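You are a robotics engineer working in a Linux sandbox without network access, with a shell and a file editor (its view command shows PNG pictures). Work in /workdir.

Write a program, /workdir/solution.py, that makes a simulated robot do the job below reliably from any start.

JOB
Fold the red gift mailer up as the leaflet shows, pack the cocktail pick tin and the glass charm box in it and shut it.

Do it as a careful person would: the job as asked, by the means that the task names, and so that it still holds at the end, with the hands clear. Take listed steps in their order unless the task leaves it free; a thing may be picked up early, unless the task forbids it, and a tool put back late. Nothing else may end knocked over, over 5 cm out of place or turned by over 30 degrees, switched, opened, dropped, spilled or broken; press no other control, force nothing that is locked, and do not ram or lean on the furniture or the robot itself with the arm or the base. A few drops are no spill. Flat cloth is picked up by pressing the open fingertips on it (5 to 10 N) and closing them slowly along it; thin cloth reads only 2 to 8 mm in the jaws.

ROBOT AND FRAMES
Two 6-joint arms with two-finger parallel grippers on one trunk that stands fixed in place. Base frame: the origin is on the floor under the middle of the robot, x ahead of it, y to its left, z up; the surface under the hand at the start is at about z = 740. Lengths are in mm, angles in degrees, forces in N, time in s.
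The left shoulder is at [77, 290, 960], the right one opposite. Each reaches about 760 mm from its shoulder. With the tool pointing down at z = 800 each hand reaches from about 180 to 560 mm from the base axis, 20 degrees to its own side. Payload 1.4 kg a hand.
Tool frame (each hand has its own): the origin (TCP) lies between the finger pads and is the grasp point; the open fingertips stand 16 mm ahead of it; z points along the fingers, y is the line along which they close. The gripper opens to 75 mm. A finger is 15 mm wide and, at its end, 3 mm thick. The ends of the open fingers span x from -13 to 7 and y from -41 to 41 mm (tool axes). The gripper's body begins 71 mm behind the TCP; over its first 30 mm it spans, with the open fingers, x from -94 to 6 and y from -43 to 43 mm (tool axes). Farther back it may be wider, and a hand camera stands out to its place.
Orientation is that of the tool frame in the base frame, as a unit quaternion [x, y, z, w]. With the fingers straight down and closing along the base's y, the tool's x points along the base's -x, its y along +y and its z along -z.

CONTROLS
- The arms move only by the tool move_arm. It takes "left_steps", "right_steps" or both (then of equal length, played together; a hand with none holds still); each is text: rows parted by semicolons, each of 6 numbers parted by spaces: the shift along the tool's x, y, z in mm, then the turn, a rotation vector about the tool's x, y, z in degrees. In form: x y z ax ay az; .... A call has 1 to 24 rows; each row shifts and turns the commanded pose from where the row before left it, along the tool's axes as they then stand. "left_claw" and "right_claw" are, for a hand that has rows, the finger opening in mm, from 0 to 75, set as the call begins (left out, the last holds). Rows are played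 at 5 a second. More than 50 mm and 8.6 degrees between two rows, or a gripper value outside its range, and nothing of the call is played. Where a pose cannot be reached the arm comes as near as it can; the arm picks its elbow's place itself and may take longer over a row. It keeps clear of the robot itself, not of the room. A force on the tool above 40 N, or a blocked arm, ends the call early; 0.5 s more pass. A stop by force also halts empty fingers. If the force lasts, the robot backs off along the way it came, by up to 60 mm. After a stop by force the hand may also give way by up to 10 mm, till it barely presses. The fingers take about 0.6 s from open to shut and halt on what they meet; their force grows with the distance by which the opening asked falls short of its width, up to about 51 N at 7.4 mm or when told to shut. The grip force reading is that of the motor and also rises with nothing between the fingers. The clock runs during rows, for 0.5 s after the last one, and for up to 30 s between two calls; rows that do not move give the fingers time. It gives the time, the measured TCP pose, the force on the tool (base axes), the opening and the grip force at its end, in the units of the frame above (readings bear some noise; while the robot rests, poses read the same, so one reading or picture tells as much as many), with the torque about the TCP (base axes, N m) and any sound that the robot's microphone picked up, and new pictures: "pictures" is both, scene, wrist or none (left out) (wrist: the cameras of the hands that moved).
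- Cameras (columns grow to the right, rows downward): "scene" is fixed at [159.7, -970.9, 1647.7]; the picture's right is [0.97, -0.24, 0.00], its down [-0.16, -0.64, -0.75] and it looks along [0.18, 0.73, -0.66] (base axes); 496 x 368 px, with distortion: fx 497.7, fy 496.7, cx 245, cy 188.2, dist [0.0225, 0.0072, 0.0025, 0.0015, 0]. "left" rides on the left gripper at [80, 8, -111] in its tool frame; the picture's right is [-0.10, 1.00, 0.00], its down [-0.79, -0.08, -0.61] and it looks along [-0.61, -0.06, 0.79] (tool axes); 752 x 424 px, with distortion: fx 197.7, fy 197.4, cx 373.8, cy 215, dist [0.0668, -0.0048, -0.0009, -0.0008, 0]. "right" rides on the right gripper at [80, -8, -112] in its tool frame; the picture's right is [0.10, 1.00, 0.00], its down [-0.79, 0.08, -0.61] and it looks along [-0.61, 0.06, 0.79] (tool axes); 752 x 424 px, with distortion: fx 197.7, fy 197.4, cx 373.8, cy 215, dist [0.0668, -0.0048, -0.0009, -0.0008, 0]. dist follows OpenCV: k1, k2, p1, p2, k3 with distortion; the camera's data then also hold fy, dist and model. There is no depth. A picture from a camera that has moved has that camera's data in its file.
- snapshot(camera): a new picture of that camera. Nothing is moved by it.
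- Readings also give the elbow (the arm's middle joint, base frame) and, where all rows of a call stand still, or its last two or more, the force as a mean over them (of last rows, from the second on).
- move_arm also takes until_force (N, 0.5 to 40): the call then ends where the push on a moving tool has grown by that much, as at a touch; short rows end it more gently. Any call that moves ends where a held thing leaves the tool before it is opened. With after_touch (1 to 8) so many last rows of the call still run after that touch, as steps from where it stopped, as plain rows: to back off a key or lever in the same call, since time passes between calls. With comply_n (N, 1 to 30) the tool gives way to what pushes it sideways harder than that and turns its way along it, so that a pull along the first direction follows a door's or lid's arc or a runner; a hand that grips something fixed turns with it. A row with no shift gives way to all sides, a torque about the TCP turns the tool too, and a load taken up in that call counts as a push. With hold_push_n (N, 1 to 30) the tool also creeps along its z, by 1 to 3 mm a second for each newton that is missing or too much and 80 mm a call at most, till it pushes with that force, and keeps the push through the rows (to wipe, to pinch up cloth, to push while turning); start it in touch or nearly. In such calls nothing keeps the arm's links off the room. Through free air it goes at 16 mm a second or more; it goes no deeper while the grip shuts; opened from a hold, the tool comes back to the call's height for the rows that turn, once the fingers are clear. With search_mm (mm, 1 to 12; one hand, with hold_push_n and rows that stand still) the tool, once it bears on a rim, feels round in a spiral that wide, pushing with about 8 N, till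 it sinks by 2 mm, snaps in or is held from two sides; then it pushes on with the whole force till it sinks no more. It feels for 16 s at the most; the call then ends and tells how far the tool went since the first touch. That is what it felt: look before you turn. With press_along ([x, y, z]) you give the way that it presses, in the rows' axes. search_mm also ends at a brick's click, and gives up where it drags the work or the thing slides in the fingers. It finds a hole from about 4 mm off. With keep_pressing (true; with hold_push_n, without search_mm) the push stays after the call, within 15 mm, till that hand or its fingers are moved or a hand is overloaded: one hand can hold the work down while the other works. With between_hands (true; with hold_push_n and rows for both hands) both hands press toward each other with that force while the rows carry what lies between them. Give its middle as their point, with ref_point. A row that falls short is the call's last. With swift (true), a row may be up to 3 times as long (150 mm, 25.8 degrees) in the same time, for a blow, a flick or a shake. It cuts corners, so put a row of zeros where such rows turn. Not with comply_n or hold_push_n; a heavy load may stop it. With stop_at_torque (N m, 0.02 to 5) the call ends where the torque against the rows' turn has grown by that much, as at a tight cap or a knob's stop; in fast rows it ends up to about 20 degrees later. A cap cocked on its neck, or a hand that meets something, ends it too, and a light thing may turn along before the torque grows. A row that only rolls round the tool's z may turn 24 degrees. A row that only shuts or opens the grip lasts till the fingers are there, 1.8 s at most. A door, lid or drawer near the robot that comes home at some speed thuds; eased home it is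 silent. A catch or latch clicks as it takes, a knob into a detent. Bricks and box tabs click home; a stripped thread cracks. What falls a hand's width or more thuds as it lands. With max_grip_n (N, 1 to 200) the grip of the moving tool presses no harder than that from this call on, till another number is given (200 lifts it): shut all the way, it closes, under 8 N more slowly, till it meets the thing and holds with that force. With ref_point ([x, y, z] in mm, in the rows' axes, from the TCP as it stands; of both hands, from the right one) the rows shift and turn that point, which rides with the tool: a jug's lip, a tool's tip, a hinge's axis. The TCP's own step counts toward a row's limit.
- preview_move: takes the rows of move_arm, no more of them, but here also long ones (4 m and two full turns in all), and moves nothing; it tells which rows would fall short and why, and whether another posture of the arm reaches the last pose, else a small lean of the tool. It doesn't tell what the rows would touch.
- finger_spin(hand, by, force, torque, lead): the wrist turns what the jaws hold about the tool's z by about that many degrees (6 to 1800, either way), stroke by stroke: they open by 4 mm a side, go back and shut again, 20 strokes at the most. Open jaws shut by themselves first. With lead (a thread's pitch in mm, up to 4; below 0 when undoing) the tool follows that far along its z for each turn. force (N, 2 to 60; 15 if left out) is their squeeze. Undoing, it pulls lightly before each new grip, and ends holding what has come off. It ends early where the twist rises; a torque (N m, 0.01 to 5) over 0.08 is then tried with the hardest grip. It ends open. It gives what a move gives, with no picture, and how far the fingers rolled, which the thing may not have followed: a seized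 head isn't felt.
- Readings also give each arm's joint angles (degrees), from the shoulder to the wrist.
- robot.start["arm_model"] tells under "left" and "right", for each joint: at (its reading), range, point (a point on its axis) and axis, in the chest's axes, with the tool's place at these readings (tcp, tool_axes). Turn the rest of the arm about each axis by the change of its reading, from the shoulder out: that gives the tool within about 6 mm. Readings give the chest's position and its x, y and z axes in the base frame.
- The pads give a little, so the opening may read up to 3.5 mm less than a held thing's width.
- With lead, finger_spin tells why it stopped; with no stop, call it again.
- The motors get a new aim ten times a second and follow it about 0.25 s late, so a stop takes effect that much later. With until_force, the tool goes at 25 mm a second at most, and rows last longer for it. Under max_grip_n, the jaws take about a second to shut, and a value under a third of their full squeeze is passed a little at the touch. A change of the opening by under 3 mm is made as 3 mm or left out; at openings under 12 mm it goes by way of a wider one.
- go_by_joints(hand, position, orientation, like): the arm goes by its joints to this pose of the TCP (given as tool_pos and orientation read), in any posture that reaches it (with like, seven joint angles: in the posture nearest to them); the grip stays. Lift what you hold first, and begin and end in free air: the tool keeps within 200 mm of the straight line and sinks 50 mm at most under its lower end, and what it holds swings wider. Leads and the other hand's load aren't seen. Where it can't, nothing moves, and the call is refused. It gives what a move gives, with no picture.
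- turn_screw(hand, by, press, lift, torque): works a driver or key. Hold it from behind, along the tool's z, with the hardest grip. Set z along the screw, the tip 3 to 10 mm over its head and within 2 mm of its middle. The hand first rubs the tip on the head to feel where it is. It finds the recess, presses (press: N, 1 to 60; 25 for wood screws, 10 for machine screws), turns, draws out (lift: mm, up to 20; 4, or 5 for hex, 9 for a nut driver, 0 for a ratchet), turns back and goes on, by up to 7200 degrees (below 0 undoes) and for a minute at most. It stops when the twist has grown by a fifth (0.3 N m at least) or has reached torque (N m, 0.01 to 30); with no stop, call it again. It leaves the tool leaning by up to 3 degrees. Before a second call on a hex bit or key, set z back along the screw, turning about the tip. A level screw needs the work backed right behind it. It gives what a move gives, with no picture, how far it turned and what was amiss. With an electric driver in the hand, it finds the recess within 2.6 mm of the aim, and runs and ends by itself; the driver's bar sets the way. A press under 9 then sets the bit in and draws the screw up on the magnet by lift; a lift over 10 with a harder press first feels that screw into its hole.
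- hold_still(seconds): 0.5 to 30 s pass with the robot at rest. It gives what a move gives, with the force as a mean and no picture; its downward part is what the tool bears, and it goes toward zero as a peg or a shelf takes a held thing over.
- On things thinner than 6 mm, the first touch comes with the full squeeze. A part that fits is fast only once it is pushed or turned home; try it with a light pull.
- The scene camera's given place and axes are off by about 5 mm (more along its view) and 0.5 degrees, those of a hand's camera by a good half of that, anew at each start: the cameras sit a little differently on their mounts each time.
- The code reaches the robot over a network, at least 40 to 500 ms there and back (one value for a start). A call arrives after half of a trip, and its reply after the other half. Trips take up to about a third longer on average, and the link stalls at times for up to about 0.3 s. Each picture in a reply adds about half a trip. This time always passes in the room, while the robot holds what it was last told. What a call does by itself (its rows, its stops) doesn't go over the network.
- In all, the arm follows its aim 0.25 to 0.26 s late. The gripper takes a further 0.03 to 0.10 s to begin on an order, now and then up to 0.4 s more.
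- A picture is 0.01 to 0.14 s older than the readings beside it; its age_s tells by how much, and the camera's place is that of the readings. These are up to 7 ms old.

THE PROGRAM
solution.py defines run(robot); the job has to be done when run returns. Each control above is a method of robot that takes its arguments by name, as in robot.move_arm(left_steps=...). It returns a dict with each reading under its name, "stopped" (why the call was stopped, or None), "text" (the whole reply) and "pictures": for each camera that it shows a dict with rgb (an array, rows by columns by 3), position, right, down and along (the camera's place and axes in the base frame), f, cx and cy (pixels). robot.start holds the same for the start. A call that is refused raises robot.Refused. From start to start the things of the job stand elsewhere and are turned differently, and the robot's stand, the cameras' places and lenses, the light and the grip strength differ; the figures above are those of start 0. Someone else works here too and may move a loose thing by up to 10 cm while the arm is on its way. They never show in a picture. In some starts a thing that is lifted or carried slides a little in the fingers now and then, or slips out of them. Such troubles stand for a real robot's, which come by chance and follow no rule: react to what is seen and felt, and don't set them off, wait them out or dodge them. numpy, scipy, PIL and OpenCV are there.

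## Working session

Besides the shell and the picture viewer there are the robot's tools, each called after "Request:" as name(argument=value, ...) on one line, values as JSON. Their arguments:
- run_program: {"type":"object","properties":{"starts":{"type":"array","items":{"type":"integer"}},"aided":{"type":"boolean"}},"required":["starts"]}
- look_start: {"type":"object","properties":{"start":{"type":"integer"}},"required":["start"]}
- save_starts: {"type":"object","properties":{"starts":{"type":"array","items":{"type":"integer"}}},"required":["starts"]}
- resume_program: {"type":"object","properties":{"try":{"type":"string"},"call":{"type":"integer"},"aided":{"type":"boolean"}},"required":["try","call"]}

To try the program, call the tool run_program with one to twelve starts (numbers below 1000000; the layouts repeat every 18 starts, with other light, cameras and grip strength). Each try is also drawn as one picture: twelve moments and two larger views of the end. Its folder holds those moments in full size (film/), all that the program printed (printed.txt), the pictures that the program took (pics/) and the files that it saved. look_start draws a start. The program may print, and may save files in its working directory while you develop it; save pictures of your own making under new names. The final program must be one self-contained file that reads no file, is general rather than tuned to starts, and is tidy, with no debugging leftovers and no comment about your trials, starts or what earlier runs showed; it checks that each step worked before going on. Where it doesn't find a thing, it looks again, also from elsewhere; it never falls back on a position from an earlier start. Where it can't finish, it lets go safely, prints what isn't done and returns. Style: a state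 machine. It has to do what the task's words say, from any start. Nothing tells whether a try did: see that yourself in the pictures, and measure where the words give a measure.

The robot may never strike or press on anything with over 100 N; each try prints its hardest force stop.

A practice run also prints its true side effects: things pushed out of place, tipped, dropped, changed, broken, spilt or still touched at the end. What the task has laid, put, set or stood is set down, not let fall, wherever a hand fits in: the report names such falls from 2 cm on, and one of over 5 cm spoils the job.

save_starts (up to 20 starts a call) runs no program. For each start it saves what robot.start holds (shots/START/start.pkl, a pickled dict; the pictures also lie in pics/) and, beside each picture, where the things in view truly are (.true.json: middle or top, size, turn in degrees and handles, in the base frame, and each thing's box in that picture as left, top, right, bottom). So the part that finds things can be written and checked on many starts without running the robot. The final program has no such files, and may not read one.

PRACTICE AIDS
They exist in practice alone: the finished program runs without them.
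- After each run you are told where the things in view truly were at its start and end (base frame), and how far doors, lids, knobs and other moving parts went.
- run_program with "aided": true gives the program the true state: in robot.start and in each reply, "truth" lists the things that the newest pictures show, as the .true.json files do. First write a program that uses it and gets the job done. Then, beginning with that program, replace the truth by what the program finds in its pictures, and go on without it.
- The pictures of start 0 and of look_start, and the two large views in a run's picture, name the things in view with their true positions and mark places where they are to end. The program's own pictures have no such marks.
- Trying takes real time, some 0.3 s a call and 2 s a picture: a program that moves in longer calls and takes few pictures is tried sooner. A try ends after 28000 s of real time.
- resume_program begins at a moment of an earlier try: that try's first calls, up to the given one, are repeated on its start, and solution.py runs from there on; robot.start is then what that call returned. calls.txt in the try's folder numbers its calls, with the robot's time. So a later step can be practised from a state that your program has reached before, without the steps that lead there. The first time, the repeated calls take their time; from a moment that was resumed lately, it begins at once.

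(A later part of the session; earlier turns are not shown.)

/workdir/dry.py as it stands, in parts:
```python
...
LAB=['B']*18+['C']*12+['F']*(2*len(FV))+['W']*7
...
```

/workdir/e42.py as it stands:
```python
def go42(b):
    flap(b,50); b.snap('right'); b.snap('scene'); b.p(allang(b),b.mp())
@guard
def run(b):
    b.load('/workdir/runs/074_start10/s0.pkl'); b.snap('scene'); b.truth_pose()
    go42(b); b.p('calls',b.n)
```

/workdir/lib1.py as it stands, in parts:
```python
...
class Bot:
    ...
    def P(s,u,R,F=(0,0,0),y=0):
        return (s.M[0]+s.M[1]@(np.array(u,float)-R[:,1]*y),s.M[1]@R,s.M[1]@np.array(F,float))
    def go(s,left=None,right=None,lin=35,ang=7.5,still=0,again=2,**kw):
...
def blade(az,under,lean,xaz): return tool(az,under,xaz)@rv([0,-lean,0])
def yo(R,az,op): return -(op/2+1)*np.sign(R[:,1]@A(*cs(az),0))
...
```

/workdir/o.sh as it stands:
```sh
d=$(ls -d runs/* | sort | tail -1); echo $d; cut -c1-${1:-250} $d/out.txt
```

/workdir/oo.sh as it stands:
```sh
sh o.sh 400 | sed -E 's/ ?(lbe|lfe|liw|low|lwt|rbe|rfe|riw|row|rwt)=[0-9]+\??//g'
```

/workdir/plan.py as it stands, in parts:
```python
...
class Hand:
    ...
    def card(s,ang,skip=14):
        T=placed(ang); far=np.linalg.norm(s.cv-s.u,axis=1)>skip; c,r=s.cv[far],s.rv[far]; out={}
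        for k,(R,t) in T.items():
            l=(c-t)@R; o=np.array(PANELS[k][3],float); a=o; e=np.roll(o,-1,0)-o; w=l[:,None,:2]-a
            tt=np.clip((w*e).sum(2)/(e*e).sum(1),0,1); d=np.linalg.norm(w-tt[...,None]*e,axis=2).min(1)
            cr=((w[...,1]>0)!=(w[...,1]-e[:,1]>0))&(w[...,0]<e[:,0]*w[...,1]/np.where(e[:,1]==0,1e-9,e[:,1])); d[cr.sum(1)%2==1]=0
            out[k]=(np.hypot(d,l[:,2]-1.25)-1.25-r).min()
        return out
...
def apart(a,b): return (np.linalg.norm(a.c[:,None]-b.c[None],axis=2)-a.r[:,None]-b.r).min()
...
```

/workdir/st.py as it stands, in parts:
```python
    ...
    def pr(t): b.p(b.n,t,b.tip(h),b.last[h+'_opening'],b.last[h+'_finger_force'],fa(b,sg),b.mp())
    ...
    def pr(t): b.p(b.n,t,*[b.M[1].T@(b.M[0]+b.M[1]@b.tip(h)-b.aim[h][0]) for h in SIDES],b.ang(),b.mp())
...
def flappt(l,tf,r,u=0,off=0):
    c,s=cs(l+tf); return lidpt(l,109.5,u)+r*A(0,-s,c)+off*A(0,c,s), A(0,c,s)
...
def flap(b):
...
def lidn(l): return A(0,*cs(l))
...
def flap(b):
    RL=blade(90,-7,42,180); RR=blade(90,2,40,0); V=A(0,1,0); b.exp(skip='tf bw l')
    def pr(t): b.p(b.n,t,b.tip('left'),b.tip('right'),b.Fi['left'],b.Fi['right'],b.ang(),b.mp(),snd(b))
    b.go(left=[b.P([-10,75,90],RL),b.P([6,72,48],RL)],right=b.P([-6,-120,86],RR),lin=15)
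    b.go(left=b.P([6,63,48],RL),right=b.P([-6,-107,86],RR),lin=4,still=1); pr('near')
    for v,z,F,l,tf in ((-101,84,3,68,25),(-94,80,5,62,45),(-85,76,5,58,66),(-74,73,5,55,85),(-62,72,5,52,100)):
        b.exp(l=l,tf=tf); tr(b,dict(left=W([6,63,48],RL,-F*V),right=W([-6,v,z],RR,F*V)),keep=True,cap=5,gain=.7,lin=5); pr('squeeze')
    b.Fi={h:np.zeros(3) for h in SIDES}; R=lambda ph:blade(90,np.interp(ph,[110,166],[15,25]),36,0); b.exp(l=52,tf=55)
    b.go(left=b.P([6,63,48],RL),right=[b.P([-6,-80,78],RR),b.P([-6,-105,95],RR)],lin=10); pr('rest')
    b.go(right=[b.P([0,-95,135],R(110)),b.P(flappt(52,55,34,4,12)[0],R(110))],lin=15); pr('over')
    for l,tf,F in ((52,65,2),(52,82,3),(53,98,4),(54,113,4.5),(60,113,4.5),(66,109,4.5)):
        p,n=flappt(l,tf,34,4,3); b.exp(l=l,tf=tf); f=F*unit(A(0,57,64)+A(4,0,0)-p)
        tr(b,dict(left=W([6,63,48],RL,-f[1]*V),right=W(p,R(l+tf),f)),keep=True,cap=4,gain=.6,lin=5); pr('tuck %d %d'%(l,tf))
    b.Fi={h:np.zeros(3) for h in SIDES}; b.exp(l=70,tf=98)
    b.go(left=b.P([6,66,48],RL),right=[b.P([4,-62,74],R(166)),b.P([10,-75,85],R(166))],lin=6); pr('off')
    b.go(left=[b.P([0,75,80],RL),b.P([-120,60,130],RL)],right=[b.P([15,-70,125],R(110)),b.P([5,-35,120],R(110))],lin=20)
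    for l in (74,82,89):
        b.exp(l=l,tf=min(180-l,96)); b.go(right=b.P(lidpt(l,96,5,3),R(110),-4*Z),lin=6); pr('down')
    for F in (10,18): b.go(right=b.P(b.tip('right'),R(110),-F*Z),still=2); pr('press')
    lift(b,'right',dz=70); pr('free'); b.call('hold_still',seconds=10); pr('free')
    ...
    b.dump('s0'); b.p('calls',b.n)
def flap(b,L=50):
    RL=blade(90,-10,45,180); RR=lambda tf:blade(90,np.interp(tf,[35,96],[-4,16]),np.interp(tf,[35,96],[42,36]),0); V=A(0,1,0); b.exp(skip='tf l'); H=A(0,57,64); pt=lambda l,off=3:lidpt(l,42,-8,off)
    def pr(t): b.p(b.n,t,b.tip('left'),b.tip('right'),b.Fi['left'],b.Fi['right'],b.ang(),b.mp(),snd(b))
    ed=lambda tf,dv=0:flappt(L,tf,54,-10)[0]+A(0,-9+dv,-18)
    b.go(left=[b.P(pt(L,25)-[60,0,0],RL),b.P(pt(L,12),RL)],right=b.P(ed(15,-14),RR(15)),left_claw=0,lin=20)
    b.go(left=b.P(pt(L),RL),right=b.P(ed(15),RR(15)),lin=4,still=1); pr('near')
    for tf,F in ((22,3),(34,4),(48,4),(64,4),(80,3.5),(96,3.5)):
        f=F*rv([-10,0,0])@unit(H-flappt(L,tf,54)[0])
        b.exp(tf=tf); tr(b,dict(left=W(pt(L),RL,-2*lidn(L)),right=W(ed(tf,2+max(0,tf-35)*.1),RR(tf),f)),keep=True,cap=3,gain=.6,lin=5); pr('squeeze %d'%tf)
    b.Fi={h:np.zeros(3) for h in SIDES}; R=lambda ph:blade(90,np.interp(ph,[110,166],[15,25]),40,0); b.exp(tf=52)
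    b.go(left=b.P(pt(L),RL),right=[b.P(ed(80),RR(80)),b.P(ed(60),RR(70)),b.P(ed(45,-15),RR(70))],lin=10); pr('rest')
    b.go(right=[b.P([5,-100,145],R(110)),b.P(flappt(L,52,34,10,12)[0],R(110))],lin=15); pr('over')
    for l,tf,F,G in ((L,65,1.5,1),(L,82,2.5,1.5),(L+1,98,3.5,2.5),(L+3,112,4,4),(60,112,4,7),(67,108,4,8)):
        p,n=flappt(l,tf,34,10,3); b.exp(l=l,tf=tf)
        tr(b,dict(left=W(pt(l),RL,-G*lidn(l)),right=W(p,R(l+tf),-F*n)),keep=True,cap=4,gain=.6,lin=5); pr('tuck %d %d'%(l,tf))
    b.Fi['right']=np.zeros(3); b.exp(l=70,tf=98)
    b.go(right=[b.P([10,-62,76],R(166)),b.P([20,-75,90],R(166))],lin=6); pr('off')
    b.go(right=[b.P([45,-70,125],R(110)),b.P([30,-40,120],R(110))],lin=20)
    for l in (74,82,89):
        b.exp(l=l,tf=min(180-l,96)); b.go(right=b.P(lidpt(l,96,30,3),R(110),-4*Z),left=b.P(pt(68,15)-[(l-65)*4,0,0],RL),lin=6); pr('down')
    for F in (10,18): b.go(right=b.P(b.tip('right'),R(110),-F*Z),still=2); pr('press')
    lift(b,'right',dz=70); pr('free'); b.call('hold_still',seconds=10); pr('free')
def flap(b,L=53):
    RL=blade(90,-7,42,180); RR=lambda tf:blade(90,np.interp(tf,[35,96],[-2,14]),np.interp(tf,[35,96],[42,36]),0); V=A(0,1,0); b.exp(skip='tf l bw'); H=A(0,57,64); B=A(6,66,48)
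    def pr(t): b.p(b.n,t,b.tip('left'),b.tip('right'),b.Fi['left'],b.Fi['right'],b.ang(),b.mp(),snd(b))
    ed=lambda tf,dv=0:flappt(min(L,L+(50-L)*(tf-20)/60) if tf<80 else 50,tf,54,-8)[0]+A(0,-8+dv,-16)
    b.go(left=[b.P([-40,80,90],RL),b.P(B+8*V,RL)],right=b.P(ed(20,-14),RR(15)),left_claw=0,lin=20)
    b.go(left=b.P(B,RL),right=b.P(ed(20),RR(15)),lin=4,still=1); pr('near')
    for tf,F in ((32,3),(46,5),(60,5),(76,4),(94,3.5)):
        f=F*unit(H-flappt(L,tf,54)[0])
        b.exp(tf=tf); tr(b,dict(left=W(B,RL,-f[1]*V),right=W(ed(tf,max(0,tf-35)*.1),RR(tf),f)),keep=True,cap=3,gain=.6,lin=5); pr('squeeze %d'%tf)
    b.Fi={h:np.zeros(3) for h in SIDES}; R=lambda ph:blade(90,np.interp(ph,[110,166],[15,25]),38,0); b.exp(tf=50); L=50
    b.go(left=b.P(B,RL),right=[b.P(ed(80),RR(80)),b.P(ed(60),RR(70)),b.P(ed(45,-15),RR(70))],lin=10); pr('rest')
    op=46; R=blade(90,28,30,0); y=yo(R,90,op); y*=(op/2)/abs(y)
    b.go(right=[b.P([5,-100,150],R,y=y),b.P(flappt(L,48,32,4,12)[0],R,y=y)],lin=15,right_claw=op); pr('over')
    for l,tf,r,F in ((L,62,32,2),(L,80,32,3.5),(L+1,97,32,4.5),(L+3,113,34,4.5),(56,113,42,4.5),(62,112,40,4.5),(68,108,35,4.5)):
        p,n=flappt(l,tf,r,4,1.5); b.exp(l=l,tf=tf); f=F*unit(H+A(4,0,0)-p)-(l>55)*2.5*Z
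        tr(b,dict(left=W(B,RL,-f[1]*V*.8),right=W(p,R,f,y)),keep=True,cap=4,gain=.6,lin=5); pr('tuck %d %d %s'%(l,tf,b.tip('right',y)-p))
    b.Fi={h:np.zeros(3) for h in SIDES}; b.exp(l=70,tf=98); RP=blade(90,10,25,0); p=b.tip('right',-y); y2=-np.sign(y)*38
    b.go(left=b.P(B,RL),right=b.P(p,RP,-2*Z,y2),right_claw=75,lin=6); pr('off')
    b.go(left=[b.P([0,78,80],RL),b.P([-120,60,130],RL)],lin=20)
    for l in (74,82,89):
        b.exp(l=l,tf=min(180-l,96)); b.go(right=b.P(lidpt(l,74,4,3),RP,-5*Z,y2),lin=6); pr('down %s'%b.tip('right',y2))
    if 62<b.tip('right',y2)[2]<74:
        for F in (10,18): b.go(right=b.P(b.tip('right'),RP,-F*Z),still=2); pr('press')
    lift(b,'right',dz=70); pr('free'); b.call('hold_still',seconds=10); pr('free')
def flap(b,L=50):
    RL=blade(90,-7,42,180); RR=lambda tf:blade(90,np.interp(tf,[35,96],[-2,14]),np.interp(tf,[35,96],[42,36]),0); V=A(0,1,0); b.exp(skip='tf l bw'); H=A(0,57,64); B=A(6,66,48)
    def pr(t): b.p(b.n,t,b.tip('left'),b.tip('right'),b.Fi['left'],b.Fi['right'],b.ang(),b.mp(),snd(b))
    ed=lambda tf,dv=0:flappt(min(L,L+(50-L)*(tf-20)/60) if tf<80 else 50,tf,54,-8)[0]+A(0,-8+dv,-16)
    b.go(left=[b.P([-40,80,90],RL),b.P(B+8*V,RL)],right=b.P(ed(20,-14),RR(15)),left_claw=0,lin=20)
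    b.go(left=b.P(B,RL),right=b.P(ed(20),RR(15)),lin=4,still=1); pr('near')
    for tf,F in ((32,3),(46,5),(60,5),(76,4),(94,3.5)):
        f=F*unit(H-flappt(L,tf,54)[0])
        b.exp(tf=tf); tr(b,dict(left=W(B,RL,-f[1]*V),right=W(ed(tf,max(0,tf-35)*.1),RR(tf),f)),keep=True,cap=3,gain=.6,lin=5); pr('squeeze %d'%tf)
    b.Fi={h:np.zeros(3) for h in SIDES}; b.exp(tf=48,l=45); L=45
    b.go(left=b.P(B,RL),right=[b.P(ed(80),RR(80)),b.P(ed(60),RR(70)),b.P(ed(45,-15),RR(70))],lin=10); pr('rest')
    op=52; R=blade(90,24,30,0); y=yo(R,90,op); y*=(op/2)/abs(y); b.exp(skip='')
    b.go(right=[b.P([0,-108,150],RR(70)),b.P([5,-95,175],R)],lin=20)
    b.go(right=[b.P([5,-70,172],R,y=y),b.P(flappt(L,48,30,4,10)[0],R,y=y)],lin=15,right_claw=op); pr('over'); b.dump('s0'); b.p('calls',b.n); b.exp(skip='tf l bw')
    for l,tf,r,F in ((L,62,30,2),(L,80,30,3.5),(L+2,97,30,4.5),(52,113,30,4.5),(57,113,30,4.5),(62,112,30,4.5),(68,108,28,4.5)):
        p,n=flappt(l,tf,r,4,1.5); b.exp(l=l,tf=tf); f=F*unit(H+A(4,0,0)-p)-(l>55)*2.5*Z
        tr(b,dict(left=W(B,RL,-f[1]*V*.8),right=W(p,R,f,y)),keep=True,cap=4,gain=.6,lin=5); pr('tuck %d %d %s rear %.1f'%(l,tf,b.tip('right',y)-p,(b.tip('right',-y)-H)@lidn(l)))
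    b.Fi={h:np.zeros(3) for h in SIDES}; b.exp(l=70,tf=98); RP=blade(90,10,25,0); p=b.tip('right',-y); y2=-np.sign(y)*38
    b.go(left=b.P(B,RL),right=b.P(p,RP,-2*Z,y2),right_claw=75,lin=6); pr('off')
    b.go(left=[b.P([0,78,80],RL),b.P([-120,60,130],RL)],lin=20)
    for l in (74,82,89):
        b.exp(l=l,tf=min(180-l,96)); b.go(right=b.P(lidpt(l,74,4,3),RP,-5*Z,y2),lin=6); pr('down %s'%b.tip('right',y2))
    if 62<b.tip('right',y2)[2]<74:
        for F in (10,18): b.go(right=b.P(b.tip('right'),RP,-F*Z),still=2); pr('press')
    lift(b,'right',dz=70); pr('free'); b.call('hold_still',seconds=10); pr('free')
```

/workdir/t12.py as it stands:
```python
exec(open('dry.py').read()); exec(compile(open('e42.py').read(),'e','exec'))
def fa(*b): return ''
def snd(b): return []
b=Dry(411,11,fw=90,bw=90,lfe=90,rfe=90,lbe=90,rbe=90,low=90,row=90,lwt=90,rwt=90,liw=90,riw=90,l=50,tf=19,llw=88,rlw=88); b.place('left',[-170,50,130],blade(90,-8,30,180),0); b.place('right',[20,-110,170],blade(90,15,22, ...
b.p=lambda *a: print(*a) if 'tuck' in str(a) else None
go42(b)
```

```bash
cd /workdir && cat t14.py | head -20; cat > t18.py <<'E'
exec(open('dry.py').read())
base=dict(fw=90,bw=90,lfe=90,rfe=90,lbe=90,rbe=90,low=90,row=90,lwt=90,rwt=90,liw=90,riw=90,llw=88,rlw=88)
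for ll in (42,50):
  for lean in (30,38,45):
    for tilt in (24,12,0):
      o=''
      for l,tf in ((45,70),(48,100),(52,113),(62,112),(68,108)):
        RL=blade(90,-7,ll,180); R=blade(90,tilt,lean,0); op=46; y=yo(R,90,op); y*=23/abs(y); p,n=flappt(l,tf,30,4,1.5)
        a=Hand('left',A(6,66,48),RL,0,0,(0,-3,0),X=411); c=Hand('right',p,R,op,y,(0,4,-2),X=411)
        cv,r=c.cv,c.rv; m=np.array([x!='F' for x in LAB]); c.cv,c.rv=cv[m],r[m]
        o+=' | %3.0f %3.0f J%.0f rear %.0f'%(apart(a,c),min(c.card(dict(base,l=l,tf=tf)).values()),c.jm,(p-2*y*R[:,1]-A(0,57,64.25))@lidn(l))
      print(ll,lean,tilt,o,'%.0f'%a.jm)
E
python3 t18.py
```

```text
exec(open('dry.py').read())
base=dict(fw=90,bw=88,lfe=90,rfe=90,lbe=90,rbe=90,low=90,row=90,lwt=90,rwt=90,liw=90,riw=90)
def rep(x,card,skip=()):
    o=[f'J{x.j}={x.jm:.0f}']; cv,r=x.cv,x.rv
    for part in 'FBCW':
        m=np.array([l==part for l in LAB]); x.cv,x.rv=cv[m],r[m]; c={k:v for k,v in x.card(card,skip=20).items() if not(part=='F' and k in skip)}; k=min(c,key=c.get)
        if c[k]<25: o.append(f'{part}:{k}{c[k]:.0f}')
    x.cv,x.rv=cv,r; return ' '.join(o)
if __name__=='__main__':
  for un in (0,5):
    for le in (0,15,25,35,45):
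        print(un,le,'|',' | '.join(rep(Hand('left',[u,0,z],blade(90,un,le,180),op,X=400),base,('base',)) for u,z,op in((0,7,50),(-15,7,50),(0,25,60),(-15,25,60))))
  print('top press')
  for un,le,xaz in ((12,5,180),(15,15,180),(10,25,180),(0,35,180),(0,20,270),(0,24,240),(0,10,270)):
    print(un,le,xaz,' | '.join(rep(Hand('left',[-87,v,66],blade(90,un,le,xaz),0,X=400),base,('lwt','liw','low','lfe','lbe')) for v in (-25,-8)))
42 30 24  |  10  75 J58 rear 15 |   6  58 J57 rear 12 |   7  51 J57 rear 12 |  13  49 J54 rear 8 |  19  48 J52 rear 4 46
42 30 12  |   3  69 J66 rear 11 |   3  53 J67 rear 7 |  -3  48 J67 rear 7 |  -2  47 J65 rear 1 |   3  47 J64 rear -3 46
42 30 0  |   0  63 J52 rear 5 |  -1  50 J55 rear 1 |  -3  47 J57 rear 0 |  -3  47 J61 rear -7 |  -3  46 J63 rear -12 46
42 38 24  |  11  68 J52 rear 15 |   8  51 J51 rear 12 |   9  44 J51 rear 12 |  15  42 J48 rear 8 |  20  41 J47 rear 4 46
42 38 12  |   7  61 J63 rear 11 |   5  46 J62 rear 7 |   2  41 J62 rear 7 |   1  40 J59 rear 1 |   1  40 J57 rear -3 46
42 38 0  |   3  55 J61 rear 5 |  -0  42 J60 rear 1 |  -2  40 J60 rear 0 |   1  40 J60 rear -7 |  -2  39 J61 rear -12 46
42 45 24  |  13  60 J47 rear 15 |  11  43 J47 rear 12 |  10  37 J47 rear 12 |  15  34 J44 rear 8 |  20  34 J43 rear 4 46
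42 45 12  |   8  54 J58 rear 11 |   5  38 J57 rear 7 |  -1  34 J57 rear 7 |   6  33 J54 rear 1 |   9  33 J53 rear -3 46
42 45 0  |   4  48 J54 rear 5 |  -2  35 J54 rear 1 |  -3  33 J54 rear 0 |  -1  33 J54 rear -7 |  -3  32 J54 rear -12 46
50 30 24  |  17  75 J58 rear 15 |  14  58 J57 rear 12 |  14  51 J57 rear 12 |  19  49 J54 rear 8 |  23  48 J52 rear 4 39
50 30 12  |   7  69 J66 rear 11 |   4  53 J67 rear 7 |  -0  48 J67 rear 7 |   7  47 J65 rear 1 |   5  47 J64 rear -3 39
50 30 0  |   1  63 J52 rear 5 |  -1  50 J55 rear 1 |  -2  47 J57 rear 0 |  -0  47 J61 rear -7 |  -4  46 J63 rear -12 39
50 38 24  |  17  68 J52 rear 15 |  14  51 J51 rear 12 |  14  44 J51 rear 12 |  20  42 J48 rear 8 |  23  41 J47 rear 4 39
50 38 12  |   8  61 J63 rear 11 |   3  46 J62 rear 7 |  -3  41 J62 rear 7 |   2  40 J59 rear 1 |   8  40 J57 rear -3 39
50 38 0  |  -1  55 J61 rear 5 |  -1  42 J60 rear 1 |  -3  40 J60 rear 0 |  -1  40 J60 rear -7 |  -0  39 J61 rear -12 39
50 45 24  |  19  60 J47 rear 15 |  16  43 J47 rear 12 |  14  37 J47 rear 12 |  19  34 J44 rear 8 |  23  34 J43 rear 4 39
50 45 12  |  11  54 J58 rear 11 |   8  38 J57 rear 7 |   5  34 J57 rear 7 |   6  33 J54 rear 1 |   8  33 J53 rear -3 39
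50 45 0  |   4  48 J54 rear 5 |  -3  35 J54 rear 1 |  -5  33 J54 rear 0 |  -3  33 J54 rear -7 |  -0  32 J54 rear -12 39
```

```bash
cd /workdir && python3 - <<'E'
s=open('st.py').read()
i=s.rfind("def flap(b,L=50):")
t=s[i:].replace("op=52; R=blade(90,24,30,0)","op=46; R=blade(90,27,30,0)").replace("RL=blade(90,-7,42,180)","RL=blade(90,-7,48,180)").replace("b.go(right=[b.P([0,-108,150],RR(70)),b.P([5,-95,175],R)],lin=20)","b.go(right=[b.P([0,-112,150],RR(70)),b.P([5,-95,175],R)],lin=20)")
t=t.replace("b.go(left=b.P(B,RL),right=b.P(p,RP,-2*Z,y2),right_claw=75,lin=6); pr('off')\n    b.go(left=[b.P([0,78,80],RL),b.P([-120,60,130],RL)],lin=20)","b.go(right=b.P(p,R,-2*Z,y2),left=b.P(B,RL),right_claw=75,lin=6,still=2); pr('off')\n    b.go(left=[b.P([0,78,80],RL),b.P([-120,60,130],RL)],lin=20)")
open('st.py','w').write(s[:i]+t)
E
python3 t12.py; cat lib1.py st.py e42.py > solution.py
```

```text
8 flap:383<go42:2 rB:tf=3@0/8
11 tuck 45 62 [ 0.  0. -0.] rear 18.1 [ 6. 66. 48.] [  4.  -29.1 144.8] [0. 0. 0.] [ 0. -0.  0.]   []
12 tuck 45 80 [ 0.  0. -0.] rear 14.6 [ 6. 66. 48.] [  4.  -25.4 136.1] [0. 0. 0.] [ 0. -0.  0.]   []
13 flap:389<go42:2 apart=17@3/3
13 tuck 47 97 [ 0. -0. -0.] rear 13.4 [ 6. 66. 48.] [  4.  -21.4 126. ] [0. 0. 0.] [ 0. -0.  0.]   []
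14 flap:389<go42:2 apart=11@3/3
14 tuck 52 113 [ 0. -0. -0.] rear 13.7 [ 6. 66. 48.] [  4.  -18.  113.5] [0. 0. 0.] [ 0. -0.  0.]   []
15 flap:389<go42:2 apart=11@0/2
15 tuck 57 113 [ 0. -0. -0.] rear 11.8 [ 6. 66. 48.] [  4. -21. 105.] [0. 0. 0.] [ 0. -0.  0.]   []
16 tuck 62 112 [ 0. -0. -0.] rear 9.5 [ 6. 66. 48.] [  4.  -23.8  96.4] [0. 0. 0.] [ 0. -0.  0.]   []
17 tuck 68 108 [ 0.  0. -0.] rear 7.9 [ 6. 66. 48.] [  4.  -27.5  87.9] [0. 0. 0.] [ 0. -0.  0.]   []
18 flap:391<go42:2 apart=13@0/3
```

Request:
resume_program(try="runs/074_start10", call=419, aided=true)

```text
start 10: the program ran to its end; ended at 815 s after 29 calls; force stops 0; side effects: none; picture: runs/077_start10/film.png
truly, at the start (base frame, mm): red gift mailer middle [364.0, 6.0, 741.0], turned -83.0 degrees; cocktail pick tin middle [413.0, 258.0, 749.0], turned -40.0 degrees; red gift mailer inside top [368.0, 6.0, 743.0], turned -83.0 degrees; glass charm box middle [423.0, -311.0, 750.0], turned -116.0 degrees; red gift mailer left wall top middle [344.0, 165.0, 741.0], turned to 0.0 degrees (shut 90.0, open 0.0); red gift mailer left inner wall middle [340.0, 199.0, 741.0], turned to 0.0 degrees (shut 90.0, open 0.0); red gift mailer right front ear middle [293.0, -119.0, 741.0], turned to -0.0 degrees (shut 90.0, open 0.0); red gift mailer left outer wall middle [349.0, 130.0, 741.0], turned to -0.0 degrees (shut 90.0, open 0.0); red gift mailer right outer wall middle [380.0, -118.0, 741.0], turned to -0.0 degrees (shut 90.0, open 0.0); red gift mailer right wall top middle [384.0, -153.0, 741.0], turned to 0.0 degrees (shut 90.0, open 0.0); red gift mailer right inner wall middle [389.0, -187.0, 741.0], turned to 0.0 degrees (shut 90.0, open 0.0); red gift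 mailer left back ear middle [436.0, 131.0, 741.0], turned to 0.0 degrees (shut 90.0, open 0.0); red gift mailer left front ear middle [264.0, 109.0, 741.0], turned to -0.0 degrees (shut 90.0, open 0.0); red gift mailer front wall middle [277.0, -5.0, 741.0], turned to 0.0 degrees (shut 90.0, open 0.0); red gift mailer right back ear middle [465.0, -97.0, 741.0], turned to 0.0 degrees (shut 90.0, open 0.0); red gift mailer left lid wing middle [525.0, 132.0, 741.0], turned to 0.0 degrees (shut 90.0, open 0.0)
truly, at the end (base frame, mm): red gift mailer middle [417.0, 10.0, 741.0], turned -85.0 degrees; red gift mailer lid middle [418.0, 10.0, 802.0], turned to 91.5 degrees (shut 90.0, open 0.0); red gift mailer left wall top middle [410.0, 100.0, 804.0], turned to 93.4 degrees (shut 90.0, open 0.0); red gift mailer front wall middle [360.0, 5.0, 773.0], turned to 89.3 degrees (shut 90.0, open 0.0); red gift mailer tuck flap middle [363.0, 5.0, 772.0], turned to 88.1 degrees (shut 90.0, open 0.0); red gift mailer right wall top middle [424.0, -80.0, 805.0], turned to 87.1 degrees (shut 90.0, open 0.0); red gift mailer left lid wing middle [412.0, 92.0, 779.0], turned to 89.0 degrees (shut 90.0, open 0.0); red gift mailer left outer wall middle [410.0, 103.0, 773.0], turned to 89.6 degrees (shut 90.0, open 0.0); red gift mailer left inner wall middle [410.0, 96.0, 773.0], turned to 85.9 degrees (shut 90.0, open 0.0); red gift mailer right lid wing middle [425.0, -72.0, 779.0], turned to 89.0 degrees (shut 90.0, open 0.0); red gift mailer right front ear middle [392.0, -83.0, 772.0], turned to 89.5 degrees (shut 90.0, open 0.0); red gift mailer right inner wall middle [424.0, -76.0, 774.0], turned to 92.2 degrees (shut 90.0, open 0.0); red gift mailer right outer wall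 middle [424.0, -83.0, 773.0], turned to 89.6 degrees (shut 90.0, open 0.0); red gift mailer back wall middle [473.0, 14.0, 773.0], turned to 90.9 degrees (shut 90.0, open 0.0); mailer leaflet middle [761.0, 29.0, 873.0], turned -73.0 degrees
truly, parts that move: red gift mailer left wall top turns from 90 (shut) to 0 (open) degrees: 0 at the start, 0 to 93.4 on the way, 93.4 at the end; red gift mailer left inner wall turns from 90 (shut) to 0 (open) degrees: 0 at the start, 0 to 85.9 on the way, 85.9 at the end; red gift mailer right front ear turns from 90 (shut) to 0 (open) degrees: -0 at the start, -0 to 89.5 on the way, 89.5 at the end; red gift mailer left outer wall turns from 90 (shut) to 0 (open) degrees: -0 at the start, -0 to 89.6 on the way, 89.6 at the end; red gift mailer right outer wall turns from 90 (shut) to 0 (open) degrees: -0 at the start, -0 to 89.6 on the way, 89.6 at the end; red gift mailer right wall top turns from 90 (shut) to 0 (open) degrees: 0 at the start, 0 to 87.2 on the way, 87.1 at the end; red gift mailer right inner wall turns from 90 (shut) to 0 (open) degrees: 0 at the start, 0 to 92.2 on the way, 92.2 at the end; red gift mailer left back ear turns from 90 (shut) to 0 (open) degrees: 0 at the start, 0 to 0 on the way, 0 at the end
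```

```bash
cd /workdir && sh oo.sh | tail -n +7
```

```text
429 squeeze 94 [ 6.5 65.  49.3] [ -9.4 -56.5  78.7] [-0.7  1.  -0.8] [-2.5  0.2 -1.7] bw=90 fw=90 llw=87 l=44 rlw=87 tf=99 M(-4 4 1 y3 t0) []
430 rest [ 6.5 65.8 49.9] [ -9.1 -97.1 127.4] [0. 0. 0.] [0. 0. 0.] bw=90 fw=90 llw=87 l=43 rlw=87 tf=49 M(-4 6 1 y3 t0) []
432 over [ 6.7 65.8 50.2] [  6.9 -28.6 162.1] [0. 0. 0.] [0. 0. 0.] bw=90 fw=90 llw=87 l=43 rlw=87 tf=49 M(-4 6 1 y3 t0) []
calls 432
433 tuck 45 62 [1.1 4.  4.7] rear 24.5 [ 7.5 65.1 50.6] [  5.4 -25.3 149.8] [ 0.   0.2 -0.4] [-0.5  0.1 -0.8] bw=90 fw=90 llw=87 l=44 rlw=87 tf=65 M(-4 5 1 y3 t0) []
434 tuck 45 80 [1.4 2.6 3. ] rear 18.8 [ 7.8 65.4 50.8] [  5.7 -22.8 139.3] [ 0.   0.3 -0.8] [-1.   0.3 -1.4] bw=90 fw=90 llw=88 l=45 rlw=88 tf=82 M(-4 5 1 y3 t0) []
435 tuck 47 97 [ 1.6 -0.6 -0.3] rear 12.8 [ 7.9 65.5 50.8] [  5.8 -22.  125.7] [-0.   0.4 -1.1] [-1.3  0.5 -1.7] bw=90 fw=90 llw=88 l=50 rlw=88 tf=96 M(-4 5 1 y3 t0) []
436 tuck 52 113 [ 1.8 -2.7 -0.5] rear 11.5 [ 7.8 65.6 50.8] [  5.9 -20.6 112.8] [-0.   0.6 -1.5] [-1.9  1.4 -2.5] bw=90 fw=90 llw=88 l=56 rlw=88 tf=108 M(-4 5 1 y3 t0) []
437 tuck 57 113 [ 2.2 -4.5 -8.6] rear 1.8 [ 7.9 65.5 50.8] [  6.3 -25.3  96.1] [-0.1  0.7 -1.9] [-1.1  0.6 -0.7] bw=90 fw=90 llw=88 l=63 rlw=88 tf=107 M(-4 5 1 y3 t0) []
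438 tuck 62 112 [ 2.1 -2.6 -4.5] rear 3.9 [ 7.9 65.6 50.8] [  6.2 -26.2  91.6] [-0.1  0.8 -2.2] [-1.   0.4 -0. ] bw=91 fw=90 llw=88 l=66 rlw=88 tf=107 M(-4 5 1 y3 t0) []
439 tuck 68 108 [2.5 1.1 0.1] rear 8.4 [ 7.6 65.3 50.7] [  6.8 -26.4  88. ] [-0.1  1.  -2.6] [-1.3  0.5 -0.3] bw=91 fw=90 llw=88 l=67 rlw=88 tf=108 M(-4 5 1 y3 t0) []
440 off [ 7.1 64.  50.1] [ 10.6 -41.2  80.6] [0. 0. 0.] [0. 0. 0.] bw=91 fw=89 llw=88 l=67 rlw=88 tf=104 M(-4 4 1 y3 t0) []
442 down [ 8.7 -6.4 87.2] [-120.5   58.8  130.9] [  8.2 -43.7  79.7] [0. 0. 0.] [0. 0. 0.] bw=91 fw=89 llw=88 l=75 rlw=88 tf=101 M(-4 3 1 y3 t0) []
443 down [  6.3 -10.   79.1] [-120.6   58.8  130.9] [  5.9 -47.2  71.5] [0. 0. 0.] [0. 0. 0.] bw=91 fw=89 llw=88 l=82 rlw=88 tf=96 M(-4 3 1 y3 t0) []
444 down [  6.2 -10.5  71.4] [-120.6   58.8  130.9] [  5.8 -47.7  63.8] [0. 0. 0.] [0. 0. 0.] bw=91 fw=89 llw=89 l=89 rlw=89 tf=90 M(-4 3 1 y3 t0) []
445 press [-120.6   58.7  131. ] [  8.4 -46.1  61.9] [0. 0. 0.] [0. 0. 0.] bw=91 fw=89 llw=89 l=91 rlw=89 tf=88 M(-4 3 1 y3 t0) []
446 press [-120.7   58.7  131. ] [  7.8 -44.9  62. ] [0. 0. 0.] [0. 0. 0.] bw=91 fw=89 llw=89 l=91 rlw=89 tf=88 M(-4 3 1 y3 t0) []
447 free [-120.7   58.6  131.1] [ 10.4 -43.4 135.2] [0. 0. 0.] [0. 0. 0.] bw=90 fw=89 llw=89 l=91 rlw=89 tf=88 M(-4 3 1 y3 t0) []
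448 free [-121.    58.2  131.3] [ 10.1 -42.2 136.1] [0. 0. 0.] [0. 0. 0.] bw=90 fw=89 llw=89 l=91 rlw=89 tf=88 M(-4 3 1 y3 t0) []
fw=89 bw=91 l=92 tf=88 llw=89 rlw=89 M(-4 3 1 y3 t0)
calls 450
```

View /workdir/runs/077_start10/film.png

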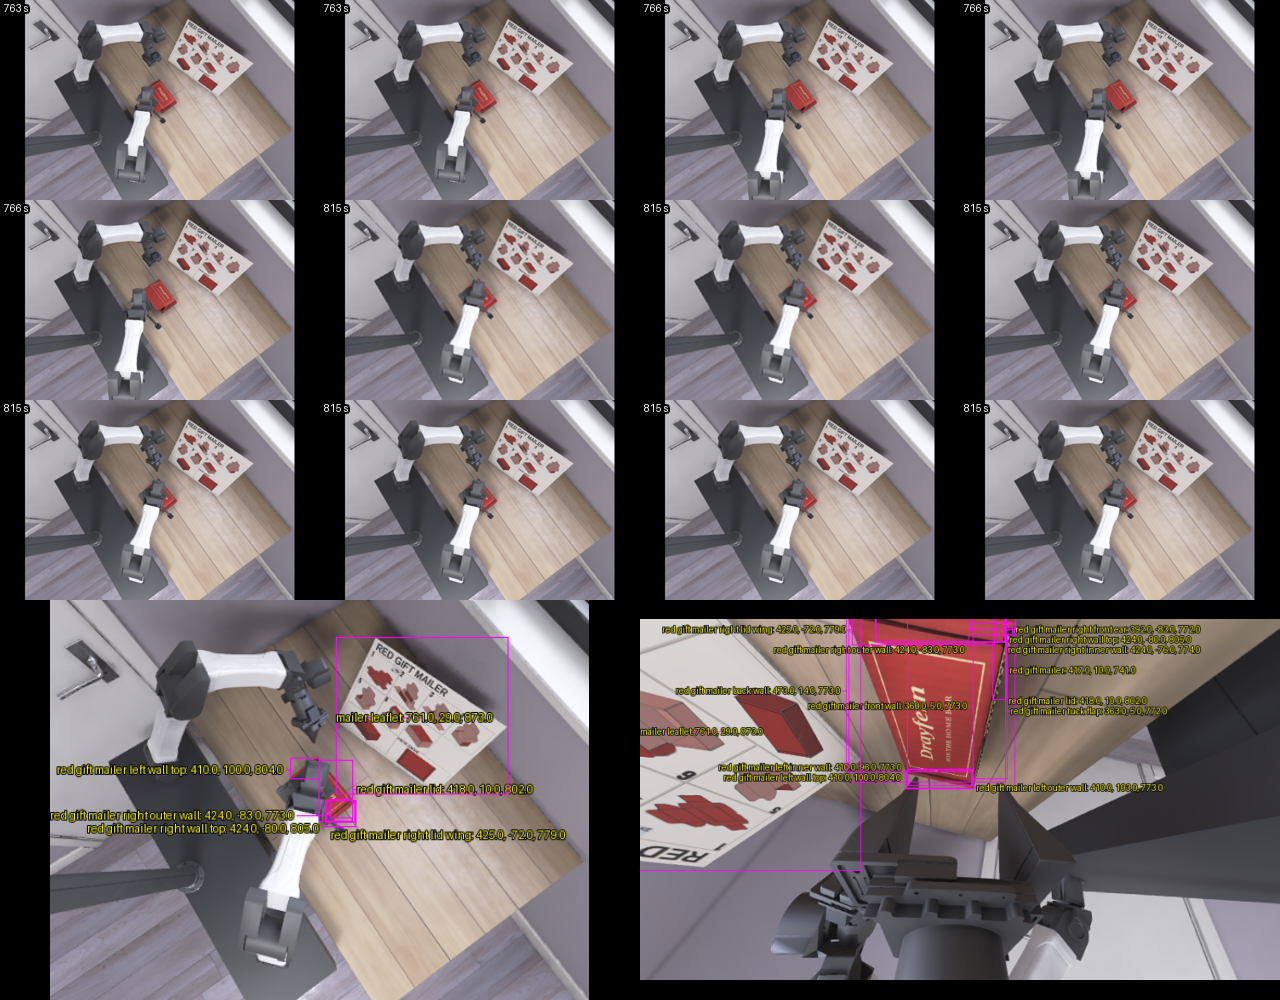

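```bash
cd /workdir && cp st.py st_077.py && for f in e23 e24 e26 e30 e38 e39; do echo "#### $f"; cat $f.py; done | cut -c1-330; grep -n "def flappt" -A3 st.py; head -c 1500 runs/077_start10/calls.txt
```

```text
#### e23
def go23(b):
    b.go(left=b.P([-170,-20,60],blade(0,0,22,180)),right=b.P([170,-20,110],blade(0,0,22,0)),pictures='scene')
    drag(b,392,0,-90)
    RL=blade(90,33,15,180); h='right'; op=60; u=42; R=blade(90,30,15,0)
    b.go(left=[b.P([-120,-20,130],RL),b.P([-40,40,165],RL)],right=[b.P([130,-100,100],R),b.P([u,-125,130],R)],left_claw=0,right_claw=op,pictures='both')
    b.dump('s0'); b.p('calls',b.n,allang(b))
    for v,z in ((62,163),(80,156),(100,146),(122,132)):
        b.exp(bw=90-np.degrees(np.arctan2(v-56,z)))
        b.go(left=b.P([-40,v,z],RL),lin=6); b.show('rock',['left'])
    b.snap('right'); b.snap('scene'); b.show('rock',['left'])
@guard
def run(b):
    b.load('/workdir/runs/033_start10/s0.pkl'); b.snap('scene')
    backwall2(b); go23(b)
#### e24
def go24(b):
    RL=blade(90,33,15,180); h='right'; u=42; R=blade(90,30,15,0); a=A(0,.5,-.866); n=A(0,.866,.5)
    b.exp(bw=50,skip='l tf fw')
    b.go(left=[b.P([-40,v,z],RL) for v,z in ((62,163),(100,146),(122,130),(143,104))],lin=7); b.show('rock',['left'])
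    be=b.T['red gift mailer']['tilt']; c,s=cs(be); T=A(u,56.5-(113+36)*c,(113+36)*s+1)+20*a
    b.go(right=b.P(T-55*a,R)); b.settle(h,T,R,n=1,lin=12); b.show('straddle',[h])
    claw(b,h,26); b.show('near',[h])
    b.exp(bw=80); b.go(left=[b.P([-45,100,150],RL),b.P([-70,55,170],RL),b.P([-150,10,170],RL)],lin=12); b.show('let',[h])
    claw(b,h,0,max_grip_n=30,n=6); b.show('pinch',[h]); b.p(b.last['right_opening'],b.last['right_finger_force']); b.snap('right')
    for un,F in ((20,3),(8,6),(-3,9)):
        R=blade(90,un,15,0); d=A(0,*cs(un-90)); z={20:14,8:4,-3:0}[un]
        b.go(right=b.P(A(u,-56.5,z)-20*d,R,-F*Z),lin=5,ang=4); b.show('down',[h])
    b.snap('right'); b.snap('scene')
@guard
def run(b):
    b.load('/workdir/runs/043_start10/s0.pkl'); b.snap('scene'); go24(b)
#### e26
def go26(b,uh=(-30,32),u=36,lh=28,lr=27,uH=4):
    h='right'; RH=blade(90,uH,lh,180); op=44
    b.exp(skip='base'); p=b.tip(h)
    for un,F in ((15,5),(32,2)):
        R=blade(90,un,15,0); d=A(0,*cs(un-90)); b.exp(fw=90-un,skip='fw base')
        b.go(right=b.P(A(p[0],-56.5,0)-18*d,R,-F*Z),lin=5,ang=4)
    claw(b,h,op,max_grip_n=200); b.exp(fw=50)
    y=yo(R,90,op); R=blade(90,28,lr,0); C=A(u,-56.5,2); b.truth_pose()
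    b.go(right=b.P(C+50*A(0,*cs(150)),R,y=y),lin=6,ang=5); b.exp(skip='base')
    b.go(left=[b.P([-110,20,110],RH),b.P([*uh,40],RH)],left_claw=0)
    H=press(b,'left',uh,RH,N=22,z=3); b.show('hold',['left'])
    f=2
    for a in (60,80,100,115,128,138):
        H.F=A(0,-.3*f*cs(a)[1],-22)
        b.exp(fw=a); f=fold(b,h,C,(0,-1,0),Z,50,(a,),R,1.5,y,('left',H),f=f,tag='fw',give=(.5,0),cap=8)
    b.exp(fw=143)
    for F in (9,):
        b.go(right=b.P(C+50*A(0,*cs(40)),R,A(0,.6,-.8)*F,y),lin=5); b.p('press',b.tip(h,y),allang(b),b.mp())
        for i in range(3): b.call('hold_still',seconds=8); b.p('held',b.tip(h,y),allang(b),b.mp())
    b.exp(fw=80)
    b.go(right=[b.P(C+52*A(0,*cs(a)),R,y=y) for a in (55,80,105,118)],lin=10); b.p('rest',allang(b),b.mp())
    b.go(right=b.P([u+30,-110,100],R,y=y)); lift(b,'left'); b.go(left=b.P([-100,10,100],RH),pictures='both'); b.p('rest',allang(b),b.mp())
@guard
def run(b):
    b.load('/workdir/runs/045_start10/s1.pkl'); b.snap('scene'); b.truth_pose(); go26(b); b.p('calls',b.n)
#### e30
def go30(b):
    for sg in (1,-1):
        H=sidehold(b,HAND[-sg],160); frontear(b,sg); lift(b,HAND[-sg],dz=90)
        b.p(allang(b),b.mp()); b.snap('scene'); b.truth_pose()
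@guard
def run(b):
    b.load('/workdir/runs/050_start10/s1.pkl'); b.snap('scene'); b.truth_pose()
    R=tool2(-45,0,-20); b.go(right=b.P([200,100,110],R)); lift(b,'left',dz=60)
    for sg in (1,-1):
        H=holder(b,HAND[-sg],(-sg*40,6)); backear(b,sg,H); lift(b,HAND[-sg],dz=90)
        b.go(**{HAND[-sg]:b.P([-sg*190,0,110],blade(90,8,30,90+90*sg))},pictures='scene'); b.p(allang(b),b.mp()); b.truth_pose()
    b.dump('s0'); b.p('calls',b.n); go30(b); b.p('calls',b.n)
#### e38
def go38(b):
    letwall(b,'left'); b.snap('scene'); b.truth_pose(); side(b,-1); roll(b,-1); letwall(b,'right'); b.snap('scene'); b.p(allang(b),b.mp())
@guard
def run(b):
    b.load('/workdir/runs/063_start10/s1.pkl'); b.snap('scene'); b.truth_pose()
    go38(b); b.p('calls',b.n)
#### e39
def go39(b):
    b.go(right=b.P([290,-40,140],tool(0,0,-45))); toppress(b,-1); b.snap('scene'); b.truth_pose()
    pack(b,'left','cocktail pick tin',42,2.5,12); b.go(left=b.P([-290,-40,140],tool(0,0,-135))); b.snap('scene'); pack(b,'right','glass charm box',52,20.5,8); b.snap('right'); b.snap('scene'); b.p(allang(b),b.mp())
@guard
def run(b):
    b.load('/workdir/runs/065_start10/s1.pkl'); b.snap('scene'); b.truth_pose()
    go39(b); b.p('calls',b.n)
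188:def flappt(l,tf,r,u=0,off=0):
189-    c,s=cs(l+tf); return lidpt(l,109.5,u)+r*A(0,-s,c)+off*A(0,c,s), A(0,c,s)
190-def wings(b,top=89,L=44):
191-    def both(f): return {HAND[s]:f(s) for s in (1,-1)}
1 1.8 s move_arm
2 4.3 s move_arm
3 6.9 s move_arm
4 10.8 s move_arm
5 12.8 s move_arm
6 15.3 s move_arm
7 17.9 s move_arm
8 20.6 s move_arm
9 24.6 s move_arm
10 26.5 s move_arm
11 29.1 s move_arm
12 29.2 s snapshot
13 32.7 s move_arm
14 34.1 s move_arm
15 35.2 s move_arm
16 36.5 s move_arm
17 37.7 s move_arm
18 38.9 s move_arm
19 40.4 s move_arm
20 40.5 s snapshot
21 43.4 s move_arm
22 44.2 s move_arm
23 45.2 s move_arm
24 48.0 s move_arm
25 49.0 s move_arm
26 49.9 s move_arm
27 50.7 s move_arm
28 52.1 s move_arm
29 55.7 s move_arm
30 56.5 s move_arm
31 59.3 s move_arm
32 61.9 s hold_still
33 64.5 s hold_still
34 67.1 s hold_still
35 69.7 s hold_still
36 70.7 s move_arm
37 71.7 s move_arm
38 71.8 s snapshot
39 73.9 s move_arm
40 74.9 s move_arm
41 75.9 s move_arm
42 76.9 s move_arm
43 77.9 s move_arm
44 78.9 s move_arm
45 79.9 s move_arm
46 80.9 s move_arm
47 81.9 s move_arm
48 82.9 s move_arm
49 83.9 s move_arm
50 84.9 s move_arm
51 85.0 s snapshot
52 86.1 s move_arm
53 87.1 s move_arm
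54 88.1 s move_arm
55 89.2 s move_arm
56 90.3 s move_arm
57 91.5 s move_arm
58 91.5 s snapshot
59 94.2 s move_arm
60 97.4 s move_arm
61 98.8 s move_arm
62 100.1 s move_arm
63 101.5 s move_arm
64 102.7 s move_arm
65 103.7 s move_arm
66 104.7 s move_arm
67 105.7 s move_arm
68 107.5 s move_arm
69 107.6 s snapshot
70 110.9 s move_arm
71 111.8 s move_arm
72 112.8 s move_arm
73 115.0 s move_arm
74 116.2 s move_arm
75 117.4 s move_arm
76 118.7 s move_arm
77 119.9 s move_arm
78 121.1 s move_arm
79 12
```

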